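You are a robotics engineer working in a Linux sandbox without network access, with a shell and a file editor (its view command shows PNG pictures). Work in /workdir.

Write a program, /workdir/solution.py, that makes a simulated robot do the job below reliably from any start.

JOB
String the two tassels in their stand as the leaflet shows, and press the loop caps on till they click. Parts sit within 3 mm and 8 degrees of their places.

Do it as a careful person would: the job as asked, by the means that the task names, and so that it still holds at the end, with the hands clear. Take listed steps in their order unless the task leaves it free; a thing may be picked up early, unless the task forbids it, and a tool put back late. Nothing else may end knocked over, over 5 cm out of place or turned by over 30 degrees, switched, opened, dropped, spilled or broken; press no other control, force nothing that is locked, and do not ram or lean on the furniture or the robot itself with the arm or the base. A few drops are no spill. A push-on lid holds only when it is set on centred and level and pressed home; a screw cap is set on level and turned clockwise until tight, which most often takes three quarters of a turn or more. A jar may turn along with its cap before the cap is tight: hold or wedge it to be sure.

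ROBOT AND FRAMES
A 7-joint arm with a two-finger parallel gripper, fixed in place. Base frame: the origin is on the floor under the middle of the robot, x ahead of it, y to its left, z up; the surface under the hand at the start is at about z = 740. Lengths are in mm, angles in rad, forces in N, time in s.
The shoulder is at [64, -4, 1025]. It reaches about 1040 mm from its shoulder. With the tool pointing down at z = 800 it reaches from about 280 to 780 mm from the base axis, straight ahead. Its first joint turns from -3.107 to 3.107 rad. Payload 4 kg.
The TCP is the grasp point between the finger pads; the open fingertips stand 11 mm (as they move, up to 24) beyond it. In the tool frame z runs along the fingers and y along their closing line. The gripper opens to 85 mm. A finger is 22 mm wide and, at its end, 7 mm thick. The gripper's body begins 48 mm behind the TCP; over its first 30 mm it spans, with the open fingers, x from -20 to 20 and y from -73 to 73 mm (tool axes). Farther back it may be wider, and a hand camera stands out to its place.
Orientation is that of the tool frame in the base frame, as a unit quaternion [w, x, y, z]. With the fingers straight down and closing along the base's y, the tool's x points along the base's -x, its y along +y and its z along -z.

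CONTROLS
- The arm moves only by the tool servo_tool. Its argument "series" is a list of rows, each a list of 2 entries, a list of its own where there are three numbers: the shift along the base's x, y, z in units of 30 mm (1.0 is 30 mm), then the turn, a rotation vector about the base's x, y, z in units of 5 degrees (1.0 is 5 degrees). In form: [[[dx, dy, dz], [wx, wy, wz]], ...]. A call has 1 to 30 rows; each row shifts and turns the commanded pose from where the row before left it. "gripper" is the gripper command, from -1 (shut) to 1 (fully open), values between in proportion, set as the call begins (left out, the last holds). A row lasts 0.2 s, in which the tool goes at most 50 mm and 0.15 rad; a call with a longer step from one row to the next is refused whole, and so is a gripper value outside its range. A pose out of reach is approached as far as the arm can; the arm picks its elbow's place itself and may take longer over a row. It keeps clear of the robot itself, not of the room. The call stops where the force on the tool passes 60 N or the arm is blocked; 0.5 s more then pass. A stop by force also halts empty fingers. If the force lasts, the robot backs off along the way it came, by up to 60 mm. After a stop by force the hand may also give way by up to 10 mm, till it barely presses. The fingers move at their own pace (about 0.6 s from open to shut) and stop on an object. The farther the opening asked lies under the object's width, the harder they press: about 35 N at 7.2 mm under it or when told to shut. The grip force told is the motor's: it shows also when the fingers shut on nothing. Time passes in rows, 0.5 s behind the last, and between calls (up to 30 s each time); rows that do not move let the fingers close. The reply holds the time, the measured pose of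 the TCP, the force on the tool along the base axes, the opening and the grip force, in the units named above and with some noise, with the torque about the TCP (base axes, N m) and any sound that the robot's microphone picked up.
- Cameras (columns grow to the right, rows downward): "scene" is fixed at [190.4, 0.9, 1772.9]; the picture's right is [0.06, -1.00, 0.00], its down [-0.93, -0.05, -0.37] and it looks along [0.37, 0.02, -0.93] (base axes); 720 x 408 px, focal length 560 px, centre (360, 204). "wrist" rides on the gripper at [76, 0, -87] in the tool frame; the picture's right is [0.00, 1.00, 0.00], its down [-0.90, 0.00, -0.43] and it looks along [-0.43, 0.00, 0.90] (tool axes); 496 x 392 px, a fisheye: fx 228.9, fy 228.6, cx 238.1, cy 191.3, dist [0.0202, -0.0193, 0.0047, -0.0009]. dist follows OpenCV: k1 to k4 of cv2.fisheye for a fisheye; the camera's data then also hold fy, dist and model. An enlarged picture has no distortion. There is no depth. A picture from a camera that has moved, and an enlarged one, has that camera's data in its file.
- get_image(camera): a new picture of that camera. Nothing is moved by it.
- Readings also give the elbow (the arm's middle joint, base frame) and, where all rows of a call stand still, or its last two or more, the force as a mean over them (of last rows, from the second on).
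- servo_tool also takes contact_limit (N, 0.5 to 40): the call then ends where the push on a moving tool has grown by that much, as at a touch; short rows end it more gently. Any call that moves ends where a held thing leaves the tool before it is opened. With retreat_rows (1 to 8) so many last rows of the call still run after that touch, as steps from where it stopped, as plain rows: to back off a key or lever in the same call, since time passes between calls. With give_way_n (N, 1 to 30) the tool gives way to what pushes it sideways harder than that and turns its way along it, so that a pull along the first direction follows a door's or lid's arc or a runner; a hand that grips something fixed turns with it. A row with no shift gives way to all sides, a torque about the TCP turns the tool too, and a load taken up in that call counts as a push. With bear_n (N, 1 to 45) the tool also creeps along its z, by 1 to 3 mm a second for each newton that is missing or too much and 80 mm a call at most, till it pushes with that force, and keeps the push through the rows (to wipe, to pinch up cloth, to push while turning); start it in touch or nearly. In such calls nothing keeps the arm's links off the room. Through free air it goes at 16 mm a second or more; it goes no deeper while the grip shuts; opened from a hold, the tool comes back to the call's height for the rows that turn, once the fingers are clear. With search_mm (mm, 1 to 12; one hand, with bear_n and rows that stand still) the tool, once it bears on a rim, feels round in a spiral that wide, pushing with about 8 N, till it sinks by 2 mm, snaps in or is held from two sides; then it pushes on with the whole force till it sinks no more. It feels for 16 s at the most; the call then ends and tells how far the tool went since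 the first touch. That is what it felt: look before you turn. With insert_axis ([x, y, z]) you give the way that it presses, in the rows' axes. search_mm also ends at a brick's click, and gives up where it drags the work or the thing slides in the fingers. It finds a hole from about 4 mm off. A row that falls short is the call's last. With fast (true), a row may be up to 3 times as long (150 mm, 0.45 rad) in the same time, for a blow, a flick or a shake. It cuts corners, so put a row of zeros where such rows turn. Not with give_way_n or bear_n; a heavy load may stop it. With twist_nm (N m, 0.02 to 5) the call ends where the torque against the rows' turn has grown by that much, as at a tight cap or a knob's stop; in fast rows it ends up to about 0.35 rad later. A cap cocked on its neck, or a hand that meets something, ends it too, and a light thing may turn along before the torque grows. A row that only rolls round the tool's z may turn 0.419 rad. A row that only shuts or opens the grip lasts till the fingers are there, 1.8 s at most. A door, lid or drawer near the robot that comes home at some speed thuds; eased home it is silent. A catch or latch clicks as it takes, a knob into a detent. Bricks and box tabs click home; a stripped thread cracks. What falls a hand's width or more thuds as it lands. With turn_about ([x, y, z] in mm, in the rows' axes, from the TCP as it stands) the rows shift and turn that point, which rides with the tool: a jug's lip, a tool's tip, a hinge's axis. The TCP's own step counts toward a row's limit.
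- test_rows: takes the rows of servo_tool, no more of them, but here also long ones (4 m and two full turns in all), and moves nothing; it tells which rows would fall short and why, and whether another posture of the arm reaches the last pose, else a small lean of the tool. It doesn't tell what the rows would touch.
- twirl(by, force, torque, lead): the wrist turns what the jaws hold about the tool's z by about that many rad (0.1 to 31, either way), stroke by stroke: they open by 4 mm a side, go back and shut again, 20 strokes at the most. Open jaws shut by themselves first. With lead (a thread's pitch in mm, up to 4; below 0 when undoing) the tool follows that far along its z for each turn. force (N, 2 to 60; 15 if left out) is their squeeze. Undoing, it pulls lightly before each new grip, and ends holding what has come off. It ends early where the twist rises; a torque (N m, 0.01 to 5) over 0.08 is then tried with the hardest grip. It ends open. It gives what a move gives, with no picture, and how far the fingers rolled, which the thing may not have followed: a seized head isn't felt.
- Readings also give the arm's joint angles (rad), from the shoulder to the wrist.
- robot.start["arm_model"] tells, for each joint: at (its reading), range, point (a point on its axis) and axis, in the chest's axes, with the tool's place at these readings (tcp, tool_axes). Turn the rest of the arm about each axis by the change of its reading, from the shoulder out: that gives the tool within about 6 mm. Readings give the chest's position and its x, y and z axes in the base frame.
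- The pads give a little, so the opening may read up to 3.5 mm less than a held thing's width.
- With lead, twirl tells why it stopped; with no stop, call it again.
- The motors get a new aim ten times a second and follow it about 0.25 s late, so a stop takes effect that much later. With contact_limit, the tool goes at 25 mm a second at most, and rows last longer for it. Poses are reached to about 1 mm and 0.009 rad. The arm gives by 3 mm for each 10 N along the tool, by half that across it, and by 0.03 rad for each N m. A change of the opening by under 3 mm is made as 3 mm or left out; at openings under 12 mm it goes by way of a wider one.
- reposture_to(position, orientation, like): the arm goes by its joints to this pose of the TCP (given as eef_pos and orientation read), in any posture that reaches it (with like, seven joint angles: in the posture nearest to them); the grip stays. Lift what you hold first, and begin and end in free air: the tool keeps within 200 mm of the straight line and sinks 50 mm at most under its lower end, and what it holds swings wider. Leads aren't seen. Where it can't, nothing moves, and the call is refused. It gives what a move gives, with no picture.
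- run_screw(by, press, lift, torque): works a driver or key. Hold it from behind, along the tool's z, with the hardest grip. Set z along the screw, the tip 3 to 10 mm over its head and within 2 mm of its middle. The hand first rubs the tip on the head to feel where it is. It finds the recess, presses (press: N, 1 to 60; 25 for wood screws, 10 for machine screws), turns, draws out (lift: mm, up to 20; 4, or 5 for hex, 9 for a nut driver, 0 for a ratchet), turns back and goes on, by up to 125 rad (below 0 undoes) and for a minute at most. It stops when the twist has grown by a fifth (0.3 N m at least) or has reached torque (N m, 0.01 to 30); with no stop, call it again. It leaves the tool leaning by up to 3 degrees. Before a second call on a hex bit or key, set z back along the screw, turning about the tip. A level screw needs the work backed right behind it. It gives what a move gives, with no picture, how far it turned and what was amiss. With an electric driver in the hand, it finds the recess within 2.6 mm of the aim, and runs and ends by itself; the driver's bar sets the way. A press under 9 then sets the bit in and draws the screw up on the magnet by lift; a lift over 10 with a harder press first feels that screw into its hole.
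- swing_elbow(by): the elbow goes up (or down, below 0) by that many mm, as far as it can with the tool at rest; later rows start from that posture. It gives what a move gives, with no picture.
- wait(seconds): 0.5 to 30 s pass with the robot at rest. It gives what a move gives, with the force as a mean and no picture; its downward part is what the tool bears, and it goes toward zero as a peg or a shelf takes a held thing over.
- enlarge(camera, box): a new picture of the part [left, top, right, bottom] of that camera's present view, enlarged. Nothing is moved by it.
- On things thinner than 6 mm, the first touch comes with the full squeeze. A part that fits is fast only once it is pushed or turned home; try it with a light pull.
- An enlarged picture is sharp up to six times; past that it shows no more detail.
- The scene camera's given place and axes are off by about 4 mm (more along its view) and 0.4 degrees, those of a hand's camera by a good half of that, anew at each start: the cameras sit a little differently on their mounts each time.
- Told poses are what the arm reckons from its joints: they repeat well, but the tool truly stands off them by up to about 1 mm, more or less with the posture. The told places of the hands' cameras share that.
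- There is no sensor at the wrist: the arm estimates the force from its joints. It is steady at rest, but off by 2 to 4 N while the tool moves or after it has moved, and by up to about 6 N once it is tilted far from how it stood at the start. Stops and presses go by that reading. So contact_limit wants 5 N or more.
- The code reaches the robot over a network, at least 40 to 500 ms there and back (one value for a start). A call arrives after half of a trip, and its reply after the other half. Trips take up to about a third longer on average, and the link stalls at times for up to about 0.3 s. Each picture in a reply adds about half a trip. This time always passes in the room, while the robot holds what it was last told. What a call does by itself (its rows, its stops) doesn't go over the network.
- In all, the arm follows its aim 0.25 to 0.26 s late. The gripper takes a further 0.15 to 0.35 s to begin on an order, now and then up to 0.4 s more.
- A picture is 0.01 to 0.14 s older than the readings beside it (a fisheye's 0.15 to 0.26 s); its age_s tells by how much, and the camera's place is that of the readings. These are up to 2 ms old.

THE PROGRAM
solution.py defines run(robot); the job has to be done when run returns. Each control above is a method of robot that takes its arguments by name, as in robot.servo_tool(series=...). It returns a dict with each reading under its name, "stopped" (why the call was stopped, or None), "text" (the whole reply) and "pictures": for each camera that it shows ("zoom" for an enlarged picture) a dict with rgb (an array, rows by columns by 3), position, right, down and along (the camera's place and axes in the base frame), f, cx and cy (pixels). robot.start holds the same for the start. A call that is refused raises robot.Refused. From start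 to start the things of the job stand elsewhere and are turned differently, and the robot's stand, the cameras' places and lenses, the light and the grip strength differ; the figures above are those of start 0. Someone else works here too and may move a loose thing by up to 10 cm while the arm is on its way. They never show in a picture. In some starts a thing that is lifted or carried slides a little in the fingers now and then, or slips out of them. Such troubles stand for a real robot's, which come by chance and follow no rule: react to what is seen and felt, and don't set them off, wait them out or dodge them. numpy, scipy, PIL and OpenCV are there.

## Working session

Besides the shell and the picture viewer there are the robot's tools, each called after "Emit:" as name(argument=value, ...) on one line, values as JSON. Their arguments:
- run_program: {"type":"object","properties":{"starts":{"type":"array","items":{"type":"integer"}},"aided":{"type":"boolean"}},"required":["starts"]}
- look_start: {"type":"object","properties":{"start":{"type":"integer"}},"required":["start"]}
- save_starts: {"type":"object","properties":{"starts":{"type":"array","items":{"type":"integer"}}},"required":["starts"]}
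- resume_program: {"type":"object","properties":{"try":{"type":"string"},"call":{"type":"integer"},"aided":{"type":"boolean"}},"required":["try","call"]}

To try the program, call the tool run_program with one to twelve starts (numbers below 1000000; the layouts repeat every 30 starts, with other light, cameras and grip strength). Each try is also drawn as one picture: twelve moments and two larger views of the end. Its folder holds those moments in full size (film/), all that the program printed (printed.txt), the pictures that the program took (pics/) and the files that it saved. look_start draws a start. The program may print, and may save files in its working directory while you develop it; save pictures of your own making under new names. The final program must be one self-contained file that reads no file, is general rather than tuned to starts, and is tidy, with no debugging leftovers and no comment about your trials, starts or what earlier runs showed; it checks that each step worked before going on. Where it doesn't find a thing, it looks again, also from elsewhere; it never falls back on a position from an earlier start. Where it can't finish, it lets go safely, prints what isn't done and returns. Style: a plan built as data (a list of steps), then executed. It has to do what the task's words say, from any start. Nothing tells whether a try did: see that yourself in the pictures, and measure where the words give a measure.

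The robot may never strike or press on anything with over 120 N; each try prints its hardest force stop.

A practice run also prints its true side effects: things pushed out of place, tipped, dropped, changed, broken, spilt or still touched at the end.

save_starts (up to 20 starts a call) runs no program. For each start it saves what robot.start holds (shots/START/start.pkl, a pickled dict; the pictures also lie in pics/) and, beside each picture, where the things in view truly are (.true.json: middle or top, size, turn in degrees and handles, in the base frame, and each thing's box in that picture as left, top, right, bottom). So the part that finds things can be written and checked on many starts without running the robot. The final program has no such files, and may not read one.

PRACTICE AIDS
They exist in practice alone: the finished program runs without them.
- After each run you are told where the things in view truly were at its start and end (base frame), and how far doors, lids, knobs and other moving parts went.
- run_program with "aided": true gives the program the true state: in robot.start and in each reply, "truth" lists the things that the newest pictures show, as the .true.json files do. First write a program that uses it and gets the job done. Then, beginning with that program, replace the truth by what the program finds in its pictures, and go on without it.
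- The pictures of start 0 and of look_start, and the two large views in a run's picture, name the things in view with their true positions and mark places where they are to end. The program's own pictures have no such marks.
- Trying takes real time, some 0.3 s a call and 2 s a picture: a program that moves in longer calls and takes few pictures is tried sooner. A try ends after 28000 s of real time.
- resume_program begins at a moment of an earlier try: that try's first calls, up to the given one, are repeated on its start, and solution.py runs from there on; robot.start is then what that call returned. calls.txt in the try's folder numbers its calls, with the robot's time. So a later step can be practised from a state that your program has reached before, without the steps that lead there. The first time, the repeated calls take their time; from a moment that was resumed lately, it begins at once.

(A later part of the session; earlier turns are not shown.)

View /workdir/a.png

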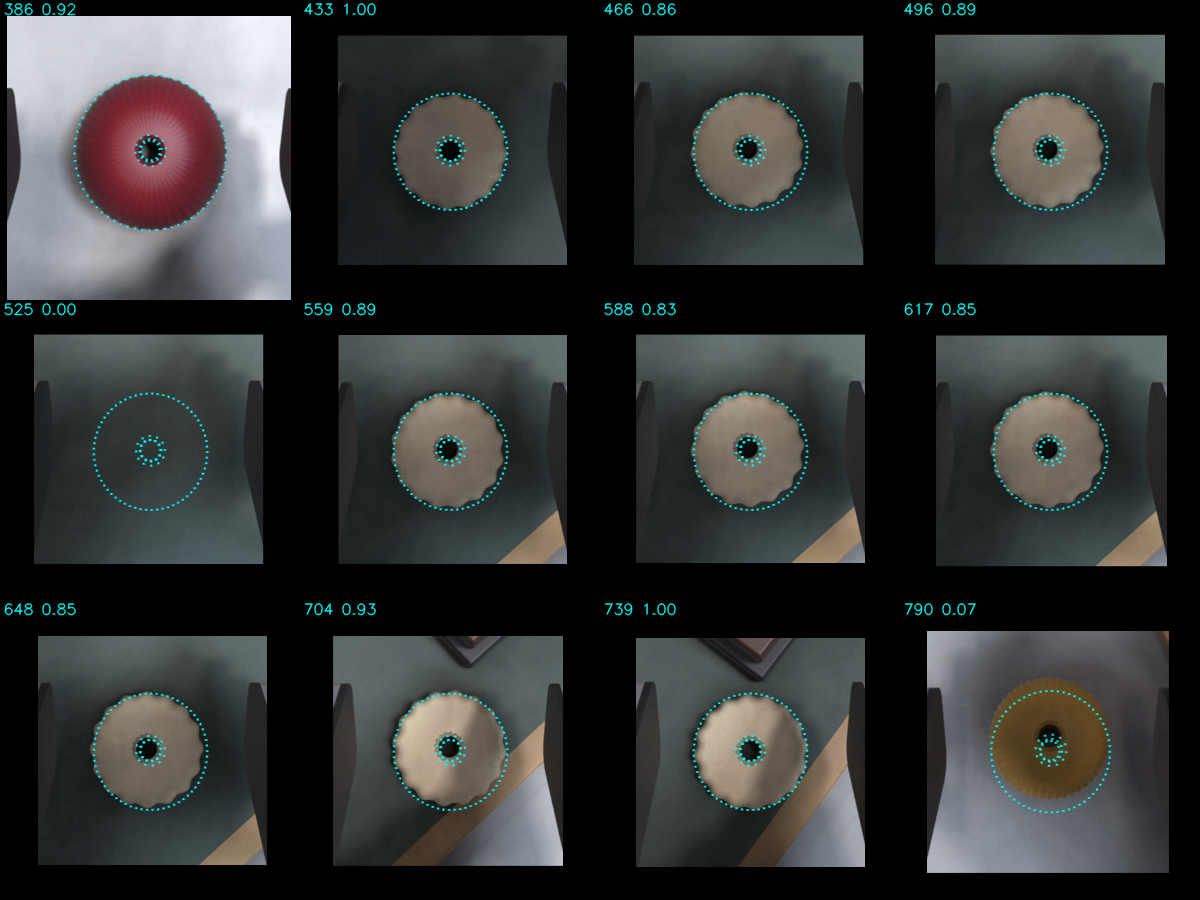

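```bash
cd /workdir && ls && wc -l src/*.py && cat build.sh && cat src/p1_base.py
```

```text
a.png
b.png
build.sh
dev
pics
runs
sheet0.png
sheet1.png
shots
solution.py
src
start0
  250 src/p1_base.py
  424 src/p2_vision.py
  237 src/p3_arm.py
  150 src/p4_bench.py
  196 src/p5_planner.py
  409 src/p6_job.py
 1666 total
#!/bin/bash
# build.sh [dev]
cd /workdir; python - "$@" <<'P'
import glob,sys
s='\n\n\n'.join(open(f).read().strip('\n') for f in sorted(glob.glob('src/p*.py')))+'\n'
for a in sys.argv[1:]: s+=open('dev/wrap.py' if a=='dev' else a).read()
compile(s,'solution.py','exec');open('solution.py','w').write(s);print(len(s.split('\n')),'lines')
P
"""String two tie-back tassels in their stand and press the loop caps on.

Things are found by colour in the wrist camera's pictures and measured by fitting their outlines.
The hand holds a part at a slant, so that the stem passes in front of the gripper's body.
Lengths are in mm, forces in N and angles in degrees, except for joint angles (rad).
"""
from copy import copy
from dataclasses import dataclass, replace
from functools import cached_property
from itertools import product

import cv2
import numpy as np
from scipy.ndimage import gaussian_filter1d
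from scipy.spatial.transform import Rotation

UP = np.array([0.0, 0.0, 1.0])


class Setback(Exception):
    """An attempt at a step went wrong; the step can be tried afresh."""


# ---------------------------------------------------------------- geometry

@dataclass(frozen=True, eq=False)
class Pose:
    """A frame: its axes as columns, and its origin."""
    axes: np.ndarray
    at: np.ndarray

    def __call__(self, points):
        return np.asarray(points, float) @ self.axes.T + self.at

    def __matmul__(self, other):
        return Pose(self.axes @ other.axes, self(other.at))

    def local(self, points):
        return (np.asarray(points, float) - self.at) @ self.axes

    def inverse(self):
        return Pose(self.axes.T, -self.at @ self.axes)

    def moved(self, shift):
        return Pose(self.axes, self.at + shift)

    def spun(self, angle):
        return Pose(self.axes @ turn("Z", angle), self.at)

    @property
    def z(self):
        return self.axes[:, 2]


def unit(vectors):
    return vectors / (np.linalg.norm(vectors, axis=-1, keepdims=True) + 1e-12)


def ramp(values, low, high):
    return np.clip((values - low) / (high - low), 0.0, 1.0)


def wrapped(angle, period=360.0):
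    return (angle + period / 2) % period - period / 2


def heading(vector):
    return np.degrees(np.arctan2(vector[1], vector[0]))


def angle_between(a, b):
    return np.degrees(np.arccos(np.clip(unit(a) @ unit(b), -1.0, 1.0)))


def turn(order, angles):
    return Rotation.from_euler(order, angles, degrees=True).as_matrix()


def axes_along(z):
    """The base axes, tipped the shortest way onto a new z."""
    return turn("ZYZ", [heading(z), angle_between(z, UP), -heading(z)])


def hand_axes(azimuth, slant, roll=0.0):
    """Tool axes with the camera's side toward azimuth and the fingers slanted that way."""
    return turn("ZXY", [azimuth, roll, -slant]) @ np.diag([1.0, -1.0, -1.0])


def hand_angles(axes):
    """The inverse of hand_axes."""
    azimuth, roll, pitch = Rotation.from_matrix(axes * [1, -1, -1]).as_euler("ZXY", degrees=True)
    return np.array([azimuth, -pitch, roll])


def ring(radius, z, count):
    angles = np.linspace(0, 2 * np.pi, count, endpoint=False)
    return np.column_stack([radius * np.cos(angles), radius * np.sin(angles), np.full(count, z)])


def lathe(profile, count):
    return np.vstack([ring(radius, z, count) for radius, z in profile])


def dotted(corners, spacing):
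    """Points along a line through some corners."""
    return np.vstack([*(np.linspace(a, b, int(np.linalg.norm(b - a) / spacing) + 1, endpoint=False)
                        for a, b in zip(corners, corners[1:])), corners[-1]])


def rectangle(half, z, spacing):
    """Points round a rectangle, clockwise."""
    corners = np.array([(1, 1), (1, -1), (-1, -1), (-1, 1), (1, 1)]) * half
    return np.pad(dotted(corners, spacing)[:-1], ((0, 0), (0, 1)), constant_values=z)


def extent(profile, cosines):
    """How far a turned shape reaches along directions that have these cosines to its axis."""
    cosines = np.clip(cosines, -1.0, 1.0)[..., None]
    return (profile[:, 1] * cosines + profile[:, 0] * np.sqrt(1 - cosines ** 2)).max(axis=-1)


# ---------------------------------------------------------------- the kit

@dataclass(frozen=True, eq=False)
class Kind:
    """A sort of part. Its frame lies in the middle of its foot, with z along its hole."""
    name: str
    colour: str
    profile: np.ndarray         # (radius, z) from foot to top
    waist: float                # the z at which it is gripped
    reversible: bool = False
    roughness: float = 0.0      # how far its ribs stand out of the profile

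    @property
    def height(self):
        return self.profile[-1, 1]

    @property
    def middle(self):
        return UP * self.height / 2

    @property
    def width(self):
        return 2 * np.interp(self.waist, self.profile[:, 1], self.profile[:, 0])

    @property
    def radius(self):
        """That of a ball round its body."""
        return np.linalg.norm(self.profile - [0, self.height / 2], axis=1).max()


def bead(name, colour, height, radii, roughness=0.0):
    """A part that is the same either way up, from its radii between waist and end."""
    levels = np.array([0.0, 0.3, 0.55, 0.75, 0.9, 1.0])
    profile = np.column_stack([np.r_[radii[:0:-1], radii], np.r_[1 - levels[:0:-1], 1 + levels] * height / 2])
    return Kind(name, colour, profile, height / 2, True, roughness)


SKIRT = Kind("tassel skirt", "red", np.array([(25.0, 0), (20.6, 66.5), (17.5, 70)]), 52.0, roughness=0.4)
RUFF = bead("ruff", "yellow", 13, [26.0, 25.8, 25.3, 24.3, 22.2, 18.0], roughness=1.0)
BELL = Kind("bell mould", "red", np.array([(20.0, 0), (20.9, 2.9), (21.1, 7.1), (20.3, 12.9), (18.6, 18.6),
                                           (15.9, 22.9), (13.4, 25.7), (11.3, 27.5), (6.0, 29)]), 7.0)
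COLLAR = bead("collar", "cream", 9, [15.1, 15.0, 14.7, 14.3, 13.4, 11.1], roughness=0.6)
BALL = bead("ball mould", "yellow", 27, [15.8, 15.45, 14.4, 12.9, 10.55, 6.0])
DISC = bead("disc bead", "green", 9, [12.4, 12.3, 12.0, 11.5, 10.85, 9.15])
SMALL = bead("small bead", "red", 16, [10.45, 10.25, 9.65, 8.9, 7.7, 5.1])
CAP = Kind("loop cap", "yellow", np.array([(8.5, 0), (8.5, 12.7), (4.1, 17)]), 10.5)
KINDS = (SKIRT, RUFF, BELL, COLLAR, BALL, DISC, SMALL, CAP)     # in the leaflet's order
BEADS = KINDS[1:-1]

PLAY = {SKIRT: 1.5, SMALL: 2.8}         # between a part's top and the next one's foot
BORE, CHAMFER = 2.75, 1.0
STEM_RADIUS, STEM_TOP = 2.0, 183.8
LOOP_Z, LOOP_RADIUS, LOOP_WIRE = 22.65, 6.7, 1.2

TABLE_Z, MAT_Z = 740.0, 749.0
MAT_HALF = np.array([158.0, 428.0])     # the mat's x points away from the robot
MAT_BORDER = 8.0
TABLE_HALF = np.array([400.0, 690.0])   # round the mat's middle
STAND_HALF = np.array([39.0, 111.0])
STAND_PLATE, STAND_TOP = 20.0, 38.0
SOCKET_Y = (65.0, -65.0)
SOCKET_RADII = (28.2, 32.9)
LEAFLET_HALF, LEAFLET_LENGTH, LEAFLET_LEAN = 208.0, 297.0, 33.5
LEAFLET_SECTION = np.array([(0.0, 0.0, 0.0), turn("Y", LEAFLET_LEAN) @ UP * LEAFLET_LENGTH, (190.0, 0.0, 0.0)])


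def stem_profile(start):
    """The skirt's stem from a height upward."""
    return np.array([(STEM_RADIUS, start), (STEM_RADIUS, STEM_TOP - 2.4), (0.8, STEM_TOP)])


def loop_line(count, radius=LOOP_RADIUS):
    """A circle round a cap's loop, which lies in the cap's y-z plane."""
    return ring(radius, 0.0, count)[:, [2, 0, 1]] + LOOP_Z * UP


def seat_height(kind):
    """The height of a strung part's foot over the skirt's foot; for a cap, before it is pressed."""
    return sum(below.height + PLAY.get(below, 0.0) for below in KINDS[:KINDS.index(kind)])


def entry_depth(kind):
    """How far a part goes down from the socket's rim, or the stem's tip, to its seat."""
    return STAND_TOP - STAND_PLATE if kind is SKIRT else STEM_TOP - seat_height(kind)


@dataclass(eq=False)
class Part:
    kind: Kind
    pose: Pose

    @staticmethod
    def along(kind, middle, axis):
        return Part(kind, Pose(axes_along(axis), middle - axis * kind.height / 2))

    @property
    def middle(self):
        return self.pose(self.kind.middle)

    @property
    def tilt(self):
        return self.lean(UP)

    def lean(self, direction):
        angle = angle_between(self.pose.z, direction)
        return min(angle, 180 - angle) if self.kind.reversible else angle

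    @cached_property
    def solids(self):
        """The part as convex solids, each given by points on its surface."""
        solids = [lathe(dotted(self.kind.profile, 7), 20)]
        if self.kind is SKIRT:
            solids.append(lathe(dotted(stem_profile(SKIRT.height), 6), 4))
        if self.kind is CAP:
            solids.append(loop_line(12, LOOP_RADIUS + LOOP_WIRE))
        return [self.pose(solid) for solid in solids]

    @property
    def points(self):
        return np.vstack(self.solids)

    def turned(self, axes):
        """The part with other axes, and its middle where it is."""
        return Part(self.kind, Pose(axes, self.middle - axes @ self.kind.middle))

    def flipped(self):
        return self.turned(self.pose.axes * [1, -1, -1])
```

```bash
cd /workdir && cat src/p2_vision.py
```

```text
# ---------------------------------------------------------------- pictures

# How well a pixel matches a material, from its log ratios red/green and green/blue.
COLOURS = {
    "red": lambda rg, gb: ramp(rg, 0.10, 0.22) * ramp(-gb, -0.03, 0.01),
    "yellow": lambda rg, gb: ramp(gb, 0.31, 0.43) * ramp(gb - rg, 0.10, 0.20) * ramp(rg, -0.02, 0.08),
    "cream": lambda rg, gb: ramp(-abs(gb - 0.14), -0.10, -0.06) * ramp(-abs(rg - 0.055), -0.09, -0.045),
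    "green": lambda rg, gb: ramp(gb - rg, 0.21, 0.31) * ramp(-rg, 0.06, 0.14),
    "walnut": lambda rg, gb: ramp(rg, 0.06, 0.14) * ramp(gb, -0.02, 0.02) * ramp(rg - gb, -0.05, 0.01),
    "felt": lambda rg, gb: ramp(-rg, 0.03, 0.07) * ramp(gb - rg, 0.06, 0.11),
}


class View:
    """A picture without distortion, and the camera that took it."""

    def __init__(self, picture, mount=None, cast=0.0):
        told = Pose(np.column_stack([picture[key] for key in ("right", "down", "along")]),
                    np.asarray(picture["position"], float))
        self.camera = told @ mount if mount else told
        self.f = picture["f"]
        self.centre = np.array([picture["cx"], picture["cy"]]) - 0.5
        self.rgb = cv2.GaussianBlur(np.asarray(picture["rgb"], np.float32), (0, 0), 0.7)
        self.log = (np.log(cv2.GaussianBlur(self.rgb, (0, 0), 0.7) + 8) - cast).astype(np.float32)
        self.size = np.array(self.rgb.shape[1::-1])
        self.blind = np.pad(np.zeros(self.size[::-1] - 6, bool), 3, constant_values=True)

    def project(self, points):
        local = self.camera.local(points)
        return self.centre + self.f * local[..., :2] / np.maximum(local[..., 2:], 1.0)

    def ray(self, pixels):
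        plane = (np.asarray(pixels, float) - self.centre) / self.f
        return unit(plane @ self.camera.axes[:, :2].T + self.camera.z)

    def on_level(self, pixels, z):
        rays = self.ray(pixels)
        return self.camera.at + rays * (z - self.camera.at[2]) / np.minimum(rays[..., 2:], -0.05)

    def scale(self, points):
        """Pixels to a millimetre."""
        return self.f / np.maximum(self.camera.local(points)[..., 2], 1.0)

    def shows(self, points):
        columns, rows = np.clip(self.project(points), 0, self.size - 1).astype(int).T
        return ~self.blind[rows, columns]

    def without(self, solids):
        """The same view, but blind where some convex solids show."""
        view = copy(self)
        view.blind = self.blind | grown(self.cover(solids), 2)
        return view

    def colour_cast(self):
        """The tint of the brightest areas, which are the grey table and the leaflet."""
        pixels = self.log.reshape(-1, 3)
        bright = pixels[pixels.mean(axis=1) >= np.percentile(pixels.mean(axis=1), 75)]
        return np.median(bright - bright.mean(axis=1, keepdims=True), axis=0)

    def cover(self, solids):
        """The pixels that convex solids take up."""
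        mask = np.zeros(self.rgb.shape[:2], np.uint8)
        for points in solids:
            pixels = np.clip(self.project(points), -2e4, 2e4).astype(np.int32)
            cv2.fillConvexPoly(mask, cv2.convexHull(pixels), 1)
        return mask > 0

    def filled(self, colour, outline):
        """The share of the area within some pixels' hull that has a colour."""
        mask = np.zeros(self.rgb.shape[:2], np.uint8)
        cv2.fillConvexPoly(mask, cv2.convexHull(np.clip(outline, -2e4, 2e4).astype(np.int32)), 1)
        return likeness(self.log[mask > 0], colour).sum() / max(mask.sum(), 1)

    def patches(self, colour, thinnest):
        """Outlines of the patches of a colour, largest first, less whatever is thinner than so many pixels."""
        mask = ((likeness(self.log, colour) > 0.5) & ~self.blind).astype(np.uint8)
        outlines, _ = cv2.findContours(mask, cv2.RETR_LIST, cv2.CHAIN_APPROX_SIMPLE)
        for outline in outlines:
            if cv2.contourArea(outline) < 16 * thinnest ** 2:
                cv2.drawContours(mask, [outline], -1, 1, -1)
        brush = cv2.getStructuringElement(cv2.MORPH_ELLIPSE, (int(thinnest) | 1,) * 2)
        outlines, _ = cv2.findContours(cv2.morphologyEx(mask, cv2.MORPH_OPEN, brush),
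                                       cv2.RETR_EXTERNAL, cv2.CHAIN_APPROX_NONE)
        return [outline[:, 0] for outline in sorted(outlines, key=cv2.contourArea, reverse=True)]

    def find_edges(self, pixels, normals, reach, colour):
        """For each pixel, how far along its normal the likeliest edge lies, and how clear that is (0 to 1)."""
        steps = np.arange(-np.ceil(reach) - 3, np.ceil(reach) + 3.1, 0.25)
        grid = pixels[:, None] + steps[:, None] * normals[:, None]
        rgb = sample(self.rgb, grid)
        contrast = rgb @ np.array([[1, 0, 0.15], [-1, 1, 0.15], [0, -1, 0.15]]) / (rgb.mean((1, 2), keepdims=True) + 15)
        score = 4 * np.linalg.norm(gaussian_filter1d(contrast, 3, axis=1, order=1), axis=2)[:, 10:-10]
        if colour:
            inside = likeness(sample(self.log, grid), colour)
            score *= 0.1 + np.maximum(inside[:, :-20] - inside[:, 20:], 0)
        steps = steps[10:-10]
        peaks = np.pad((score[:, 1:-1] >= score[:, :-2]) & (score[:, 1:-1] >= score[:, 2:]), ((0, 0), (1, 1)))
        best = (score * peaks * np.exp(-0.5 * (steps / reach) ** 2)).argmax(axis=1)
        return steps[best], ramp((score * peaks)[np.arange(len(best)), best], 0.004, 0.016)


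def grown(mask, pixels):
    return cv2.dilate(mask.astype(np.uint8), np.ones((2 * pixels + 1,) * 2)) > 0


def sample(image, pixels):
    grid = pixels.reshape(len(pixels), -1, 2).astype(np.float32)
    values = cv2.remap(image, grid, None, cv2.INTER_LINEAR, borderMode=cv2.BORDER_REPLICATE)
    return values.reshape(*pixels.shape[:-1], 3)


def likeness(log, colour):
    return COLOURS[colour](log[..., 0] - log[..., 1], log[..., 1] - log[..., 2])


# ---------------------------------------------------------------- fitting shapes to edges

@dataclass
class Edges:
    """Points of a shape that should lie on edges in a picture, and the edges' normals there."""
    points: np.ndarray
    normals: np.ndarray
    colour: str = None          # what lies on the inner side, if that is known
    roughness: float = 0.0
    room: float = np.inf        # how far to search without meeting the shape's next edge
    faint: bool = False         # faint edges guide a fit, but don't count in its match

    def where(self, keep):
        return replace(self, points=self.points[keep], normals=self.normals[keep])


def curve_edges(view, points, tangents=None, **traits):
    """Edges along a curve in space, which is closed unless its tangents are given."""
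    if tangents is None:
        tangents = np.roll(points, -1, axis=0) - np.roll(points, 1, axis=0)
    along = unit(view.project(points + 0.1 * unit(tangents)) - view.project(points))
    return Edges(points, along[:, ::-1] * [1, -1], **traits)


def outline_edges(view, solid, count, **traits):
    """Edges round the outline of a convex solid."""
    corners = solid[cv2.convexHull(view.project(solid).astype(np.float32), returnPoints=False)[:, 0]]
    corners = np.vstack([corners, corners[:1]])
    run = np.r_[0, np.cumsum(np.linalg.norm(np.diff(view.project(corners), axis=0), axis=1))]
    stops = np.linspace(0, run[-1], count, endpoint=False)
    return curve_edges(view, np.column_stack([np.interp(stops, run, c) for c in corners.T]), **traits)


def overlaps(view, points, solid, margin=0.0):
    """Which points fall within the outline of a convex solid, grown by a margin."""
    hull = cv2.convexHull(view.project(solid).astype(np.float32))
    depths = [cv2.pointPolygonTest(hull, (float(u), float(v)), True) for u, v in view.project(points)]
    return np.array(depths) > -margin * view.scale(points)


def hole_edges(kind, pose, view):
    """The rim of a bead's hole, and the gap through which one sees along it."""
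    facing = unit(view.camera.at - pose(kind.middle)) @ pose.z
    if abs(facing) < 0.5:
        return []
    end, inward = (kind.height, -CHAMFER) if facing > 0 else (0.0, CHAMFER)
    rim, near, far = (pose(ring(radius, z, 24)) for radius, z in
                      ((BORE + CHAMFER, end), (BORE, end + inward), (BORE, kind.height - end - inward)))
    return [curve_edges(view, rim, room=0.45, faint=True),
            curve_edges(view, near, room=0.8, faint=True).where(overlaps(view, near, rim)),
            curve_edges(view, far, room=0.5, faint=True).where(overlaps(view, far, near))]


def cap_edges(pose, view):
    """The outline of a cap's body, its shoulder, and both flanks of its loop."""
    body, wire, eye = pose(lathe(CAP.profile, 60)), pose(loop_line(30)), pose.local(view.camera.at)
    outline, shoulder = outline_edges(view, body, 90), ring(*CAP.profile[1], 40)
    edges = [outline.where(pose.local(outline.points)[:, 2] < CAP.height - 1),
             curve_edges(view, pose(shoulder), room=1.5, faint=True).where(shoulder[:, :2] @ unit(eye)[:2] > 2)]
    tangents = np.roll(wire, -1, axis=0) - np.roll(wire, 1, axis=0)
    sideways = unit(np.cross(tangents, wire - view.camera.at))
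    for side in (1, -1):
        flank = curve_edges(view, wire + side * LOOP_WIRE * sideways, side * tangents, room=2.0)
        on_body = overlaps(view, flank.points, body, 0.5)
        edges += [replace(flank, colour=CAP.colour).where(~on_body), flank.where(on_body & (eye[2] > CAP.height))]
    return edges


def part_edges(kind, pose, view):
    if kind is CAP:
        return cap_edges(pose, view)
    body = pose(lathe(kind.profile, 60))
    edges = [outline_edges(view, body, 130, colour=kind.colour, roughness=kind.roughness)]
    if kind is SKIRT:
        return edges + [outline_edges(view, pose(lathe(stem_profile(kind.height), 16)), 60, colour="yellow")]
    return edges + hole_edges(kind, pose, view)


def fit(pose, views, edges_of, reaches, slack, pivot=(0, 0, 0), axes=np.eye(3)):
    """Moves a shape till its edges lie on those in the pictures.

    reaches: how far to search, round by round. slack: how far off the given pose may be, as shifts
    along and turns about the axes. Returns the pose and the share of the edges that match.
    """
    slack = np.r_[np.broadcast_to(slack[0], 3), np.radians(np.broadcast_to(slack[1], 3))]
    springs = np.kron(np.eye(2), axes) / slack
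    stiffness, total, match = springs @ springs.T, np.zeros(6), 0.0
    for reach in reaches:
        centre, found = pose(pivot), []
        for view in views:
            for edges in edges_of(pose, view):
                edges = edges.where(view.shows(edges.points))
                if len(edges.points) == 0:
                    continue
                pixels, scale = view.project(edges.points), view.scale(edges.points)
                span = max(1.5, min(reach + edges.roughness, edges.room) * np.median(scale))
                offsets, clarity = view.find_edges(pixels, edges.normals, span, edges.colour)
                rays = view.ray(pixels + offsets[:, None] * edges.normals)
                planes = unit(np.cross(edges.normals[:, ::-1] * [-1, 1] @ view.camera.axes[:, :2].T, rays))
                gaps = np.sum(planes * (view.camera.at - edges.points), axis=1)
                found.append(np.column_stack([planes, np.cross(edges.points - centre, planes), gaps, clarity,
                                              0.08 + 0.5 / scale + edges.roughness, np.full(len(gaps), edges.faint)]))
        if not found:
            return pose, 0.0
        found = np.vstack(found)
        slopes, (gaps, clarity, noise, faint) = found[:, :6], found[:, 6:].T
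        step = np.zeros(6)
        for leeway in reach * np.array([0.7, 0.5, 0.35, 0.25, 0.15]):
            weights = 0.2 * clarity / noise ** 2 / (1 + ((gaps - slopes @ step) / (1.5 * noise + leeway)) ** 2) ** 2
            step = np.linalg.solve((slopes.T * weights) @ slopes + stiffness,
                                   (slopes.T * weights) @ gaps - stiffness @ total)
        total += step
        twist = Rotation.from_rotvec(step[3:]).as_matrix()
        pose = Pose(twist @ pose.axes, centre + step[:3] + twist @ (pose.at - centre))
        match = np.average(clarity * (np.abs(gaps - slopes @ step) < 2 * noise + 0.15), weights=1.001 - faint)
    return pose, match


def best_match(fits):
    return max(fits, key=lambda result: result[1])


# ---------------------------------------------------------------- recognising parts

def directions(count):
    """Directions spread evenly over a sphere, the first one straight up."""
    z, angles = np.linspace(1, -1, count), np.arange(count) * np.pi * (3 - np.sqrt(5))
    return np.column_stack([np.sqrt(1 - z ** 2) * np.cos(angles), np.sqrt(1 - z ** 2) * np.sin(angles), z])


def match_outlines(kind, sightings, axes, guess, slack):
    """For each trial axis, the middle at which a part best fills its outlines, and the misfit that is left."""
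    profile = np.vstack([kind.profile, [(5.5, 27.0), (2.0, 31.0)]]) if kind is CAP else kind.profile
    planes, offsets, around = [], [], ring(1.0, 0.0, 48)[:, :2]
    for view, outline in sightings:
        touching = view.ray(outline[(outline @ around.T).argmax(axis=0)])
        planes.append(unit(np.cross(around[:, ::-1] * [-1, 1] @ view.camera.axes[:, :2].T, touching)))
        offsets.append(planes[-1] @ (view.camera.at - guess))
    planes = np.vstack(planes)
    gaps = np.concatenate(offsets) - extent(profile - [0, kind.height / 2], axes @ planes.T) - 0.6 * kind.roughness
    stiffness = (3.0 / slack) ** 2
    shifts = np.linalg.solve(planes.T @ planes + stiffness * np.eye(3), planes.T @ gaps.T).T
    misfit = np.sum((gaps - shifts @ planes.T) ** 2, axis=1) + stiffness * np.sum(shifts ** 2, axis=1)
    return guess + shifts, np.sqrt(misfit / len(planes))


def hole_evidence(kind, view, middles, axes):
    """For each trial pose of a bead, how much the place where its hole would show looks like a hole."""
    facing = np.sum(unit(view.camera.at - middles) * axes, axis=1, keepdims=True)
    across = unit(np.cross(axes, [0.6, 0.8, 0.01]))
    circle = np.einsum("kc,cjd->jkd", ring(1.0, 0.0, 12)[:, :2], np.array([across, np.cross(axes, across)]))

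    def colours(radius, depth):
        centres = middles + np.sign(facing) * axes * (kind.height / 2 - depth)
        return sample(view.log, view.project(centres[:, None] + radius * circle))

    rings = [colours(BORE - 0.8, CHAMFER), colours(BORE + CHAMFER / 2, CHAMFER / 2), colours(BORE + 1.7, 0.0)]
    contrast = np.ptp(rings, axis=0).mean(axis=2)
    return (np.sqrt(np.percentile(contrast, 25, axis=1)) - 0.25) * ramp(np.abs(facing[:, 0]), 0.25, 0.45)


def refine(part, views, reaches, slack, axes=np.eye(3)):
    """A part fitted to the pictures, and how well it matches them in outline and colour."""
    kind = part.kind
    pose, match = fit(part.pose, views, lambda pose, view: part_edges(kind, pose, view), reaches, slack,
                      kind.middle, axes)
    part = Part(kind, pose)
    filled = np.mean([view.filled(kind.colour, view.project(part.solids[0])) for view in views])
    return part, min(match, filled / 0.7)


def loop_evidence(cap, view):
    """How much of a cap's loop shows beside its body, less how much fails to."""
    wire = cap.pose(loop_line(40))
    shown = likeness(sample(view.log, view.project(wire)), CAP.colour)
    return np.mean((3 * shown - 2) * ~overlaps(view, wire, cap.solids[0], 0.5))


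def refine_any_roll(part, views, reaches, slack):
    """As refine, for a part whose turn about its own axis is not known; only a cap's loop shows that."""
    if part.kind is not CAP:
        return refine(part, views, reaches, slack)
    results = [refine(Part(CAP, part.pose.spun(roll)), views, reaches, slack) for roll in range(0, 180, 15)]
    merits = [match + 0.5 * np.mean([loop_evidence(cap, view) for view in views]) for cap, match in results]
    return refine(results[np.argmax(merits)][0], views, reaches[-2:], slack)


def recognise(kind, views, guess):
    """A part whose middle is near a guess, lying any way round, and how well it matches."""
    sightings = []
    for view in views:
        spot = tuple(view.project(guess).tolist())
        patches = [patch for patch in view.patches(kind.colour, (1.0 if kind is CAP else 4.0) * view.scale(guess))
                   if cv2.contourArea(patch) > 0.35 * kind.width * kind.height * view.scale(guess) ** 2]
        if patches:
            sightings.append((view, max(patches, key=lambda patch: cv2.pointPolygonTest(patch, spot, True))))
    if not sightings:
        return None, 0.0
    axes = directions(1500)
    axes = axes[axes[:, 2] >= (-0.45 if kind is SKIRT else 0.0 if kind.reversible else -1.0)]
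    middles, cost = match_outlines(kind, sightings, axes, guess, 60.0)
    if kind in BEADS:
        cost -= np.mean([hole_evidence(kind, view, middles, axes) for view in views], axis=0)
    trials = []
    for _ in range(4 if kind is CAP else 1):
        best = cost.argmin()
        trials.append(Part.along(kind, middles[best], axes[best]))
        cost[axes @ axes[best] > 0.9] = np.inf
    reaches = (12, 6, 3, 1.5, 1) if kind is SKIRT else (2.5, 1.5, 1, 0.7)
    results = [refine_any_roll(part, views, reaches, (15.0, 15.0)) for part in trials]
    on_its_loop = ramp(np.array([part.tilt for part, _ in results]), 140, 165)      # no cap stays standing so
    return results[np.argmax([match for _, match in results] - 0.2 * on_its_loop)]


def find_held(expected, view, tool, opening):
    """A part between the fingers, where it may have slid or swung, and how well it matches."""
    kind, clear = expected.kind, view.without(tool(hand_corners(opening)[:2]))

    def fitted(part, slide, swing, reach=4.0):
        reaches = np.minimum(reach, (4, 2.5, 1.5, 1, 0.7))
        return refine(part, [clear], reaches, ((slide, 0.5, slide), (1.5, swing, 1.5)), tool.axes)

    def merit(result):
        part, match = result
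        hole = hole_evidence(kind, view, part.middle[None], part.pose.z[None])[0] if kind in BEADS else 1.0
        loop = loop_evidence(part, view) if kind is CAP else 0.0
        strayed = np.linalg.norm(part.middle - expected.middle) + part.lean(expected.pose.z) / 4
        return match + 2 * min(hole - 0.15, 0.0) + 0.5 * loop - 0.04 * np.sqrt(strayed)

    unmoved = max((fitted(expected, 0.7, 3.0, reach) for reach in (4.0, 1.5)), key=merit)
    if min(merit(unmoved), unmoved[1]) > 0.85:
        return unmoved
    swung = [expected.turned(tool.axes @ turn("Y", swing) @ tool.axes.T @ expected.pose.axes) for swing in (-18, 0, 18)]
    trials = [Part(kind, trial.pose.moved(tool.axes @ (-x, 0.0, z) * (10 if kind is SKIRT else 5)))
              for trial, x, z in product(swung, range(-1, 3), range(-1, 3))]
    if kind in BEADS:
        trials.append(recognise(kind, [view], expected.middle)[0] or expected)
    moved = max((fitted(trial, 3.0, 6.0) for trial in trials), key=merit)
    return moved if merit(moved) > merit(unmoved) + 0.07 else unmoved


def spot_parts(view, ground, hidden):
    """The parts that a wide picture shows in full, roughly placed."""
    margins = grown(view.blind | view.cover(hidden), 2)
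    scale, axes, found = view.f / (view.camera.at[2] - MAT_Z), directions(120), []
    for colour, thinnest in (("red", 6), ("yellow", 6), ("cream", 9), ("green", 6)):
        for patch in view.patches(colour, thinnest * scale):
            if (margins[patch[:, 1], patch[:, 0]].any() or cv2.contourArea(patch) < 110 * scale ** 2
                    or view.filled(colour, patch) < 0.45):
                continue
            trials = []
            for kind in (kind for kind in KINDS if kind.colour == colour):
                middles, misfit = match_outlines(kind, [(view, patch)], axes, ground(view, patch, kind), 5.0)
                best = (misfit + 0.4 * (axes[:, 2] < 1)).argmin()
                trials.append((misfit[best], Part.along(kind, middles[best], axes[best])))
            misfit, part = min(trials, key=lambda trial: trial[0])
            if misfit < 3.0:
                found.append(part)
    return found


# ---------------------------------------------------------------- the hand's shape

def fingertip(opening):
    """How far the fingertips stand beyond the TCP: they swing out on an arc as they shut."""
    return np.sqrt(57.5 ** 2 - (opening / 2 - 5.65) ** 2) - 33.0


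def hand_boxes(opening):
    """The hand as boxes in the tool frame, each by its least and greatest corner: fingers first, from their tips."""
    gap, tip = opening / 2, fingertip(opening)
    finger = np.array([((-11, gap, tip - 38), (11, gap + 7.5, tip)),
                       ((-7, gap + 7, tip - 38), (7, gap + 15, tip - 6)),
                       ((-20, min(gap, 12), -48), (20, gap + 38, tip - 40))])
    body = [((-20, -73, -78), (20, 73, -48)), ((-30, -73, -105), (30, 73, -78)), ((-60, -22, -124), (-36, 22, -85))]
    cameras = [((64, -17, -120), (100, 17, -80)), ((38, -8, -130), (70, 8, -108)), ((30, -47, -170), (80, 47, -143))]
    wrist = [((-38, -38, -260), (38, 38, -105)), ((-65, -65, -360), (65, 65, -255))]
    return np.sort([box * [1, side, 1] for box in finger for side in (1, -1)] + body + cameras + wrist, axis=1)


def hand_corners(opening):
    return hand_boxes(opening)[:, list(product((0, 1), repeat=3)), (0, 1, 2)]


def hand_gap(boxes, points):
    """The least distance between boxes and points."""
    outside = np.maximum(np.maximum(boxes[:, :1] - points, points - boxes[:, 1:]), 0.0)
    return np.sqrt(np.einsum("bpc,bpc->bp", outside, outside).min(initial=1e6))


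def finger_edges(opening, pose, view):
    """The outline of the finger pads as the wrist camera sees them."""
    inner, outer, tip = opening / 2, opening / 2 + 6.6, fingertip(opening)
    lines = [((11, outer, tip - 9), (11, outer, tip - 4)), ((-11, inner, tip - 30), (-11, inner, tip - 7)),
             ((-5, inner, tip), (5, inner, tip)), ((9.6, inner + 1, tip - 1.4), (9.6, outer - 1, tip - 1.4))]
    ends = np.array([np.array(line) * [1, side, 1] for line in lines for side in (1, -1)])
    points = np.linspace(ends[:, 0], ends[:, 1], 12).reshape(-1, 3)
    return [curve_edges(view, pose(points), np.tile(ends[:, 1] - ends[:, 0], (12, 1)) @ pose.axes.T)]


def camera_mount(view, tool, opening):
    """How the camera sits off its told place, from where the fingers show, and how well they match."""
    trials = [fit(tool.moved(view.camera.axes @ (right, down, 0.0)), [view],
                  lambda pose, view: finger_edges(opening, pose, view), (3, 2, 1, 0.5, 0.5), (6.0, 0.1),
                  tool.local(view.camera.at)) for right, down in product((0, -3, 3), repeat=2)]
    seen, match = best_match(trials)
    return view.camera.inverse() @ tool @ seen.inverse() @ view.camera, match
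```

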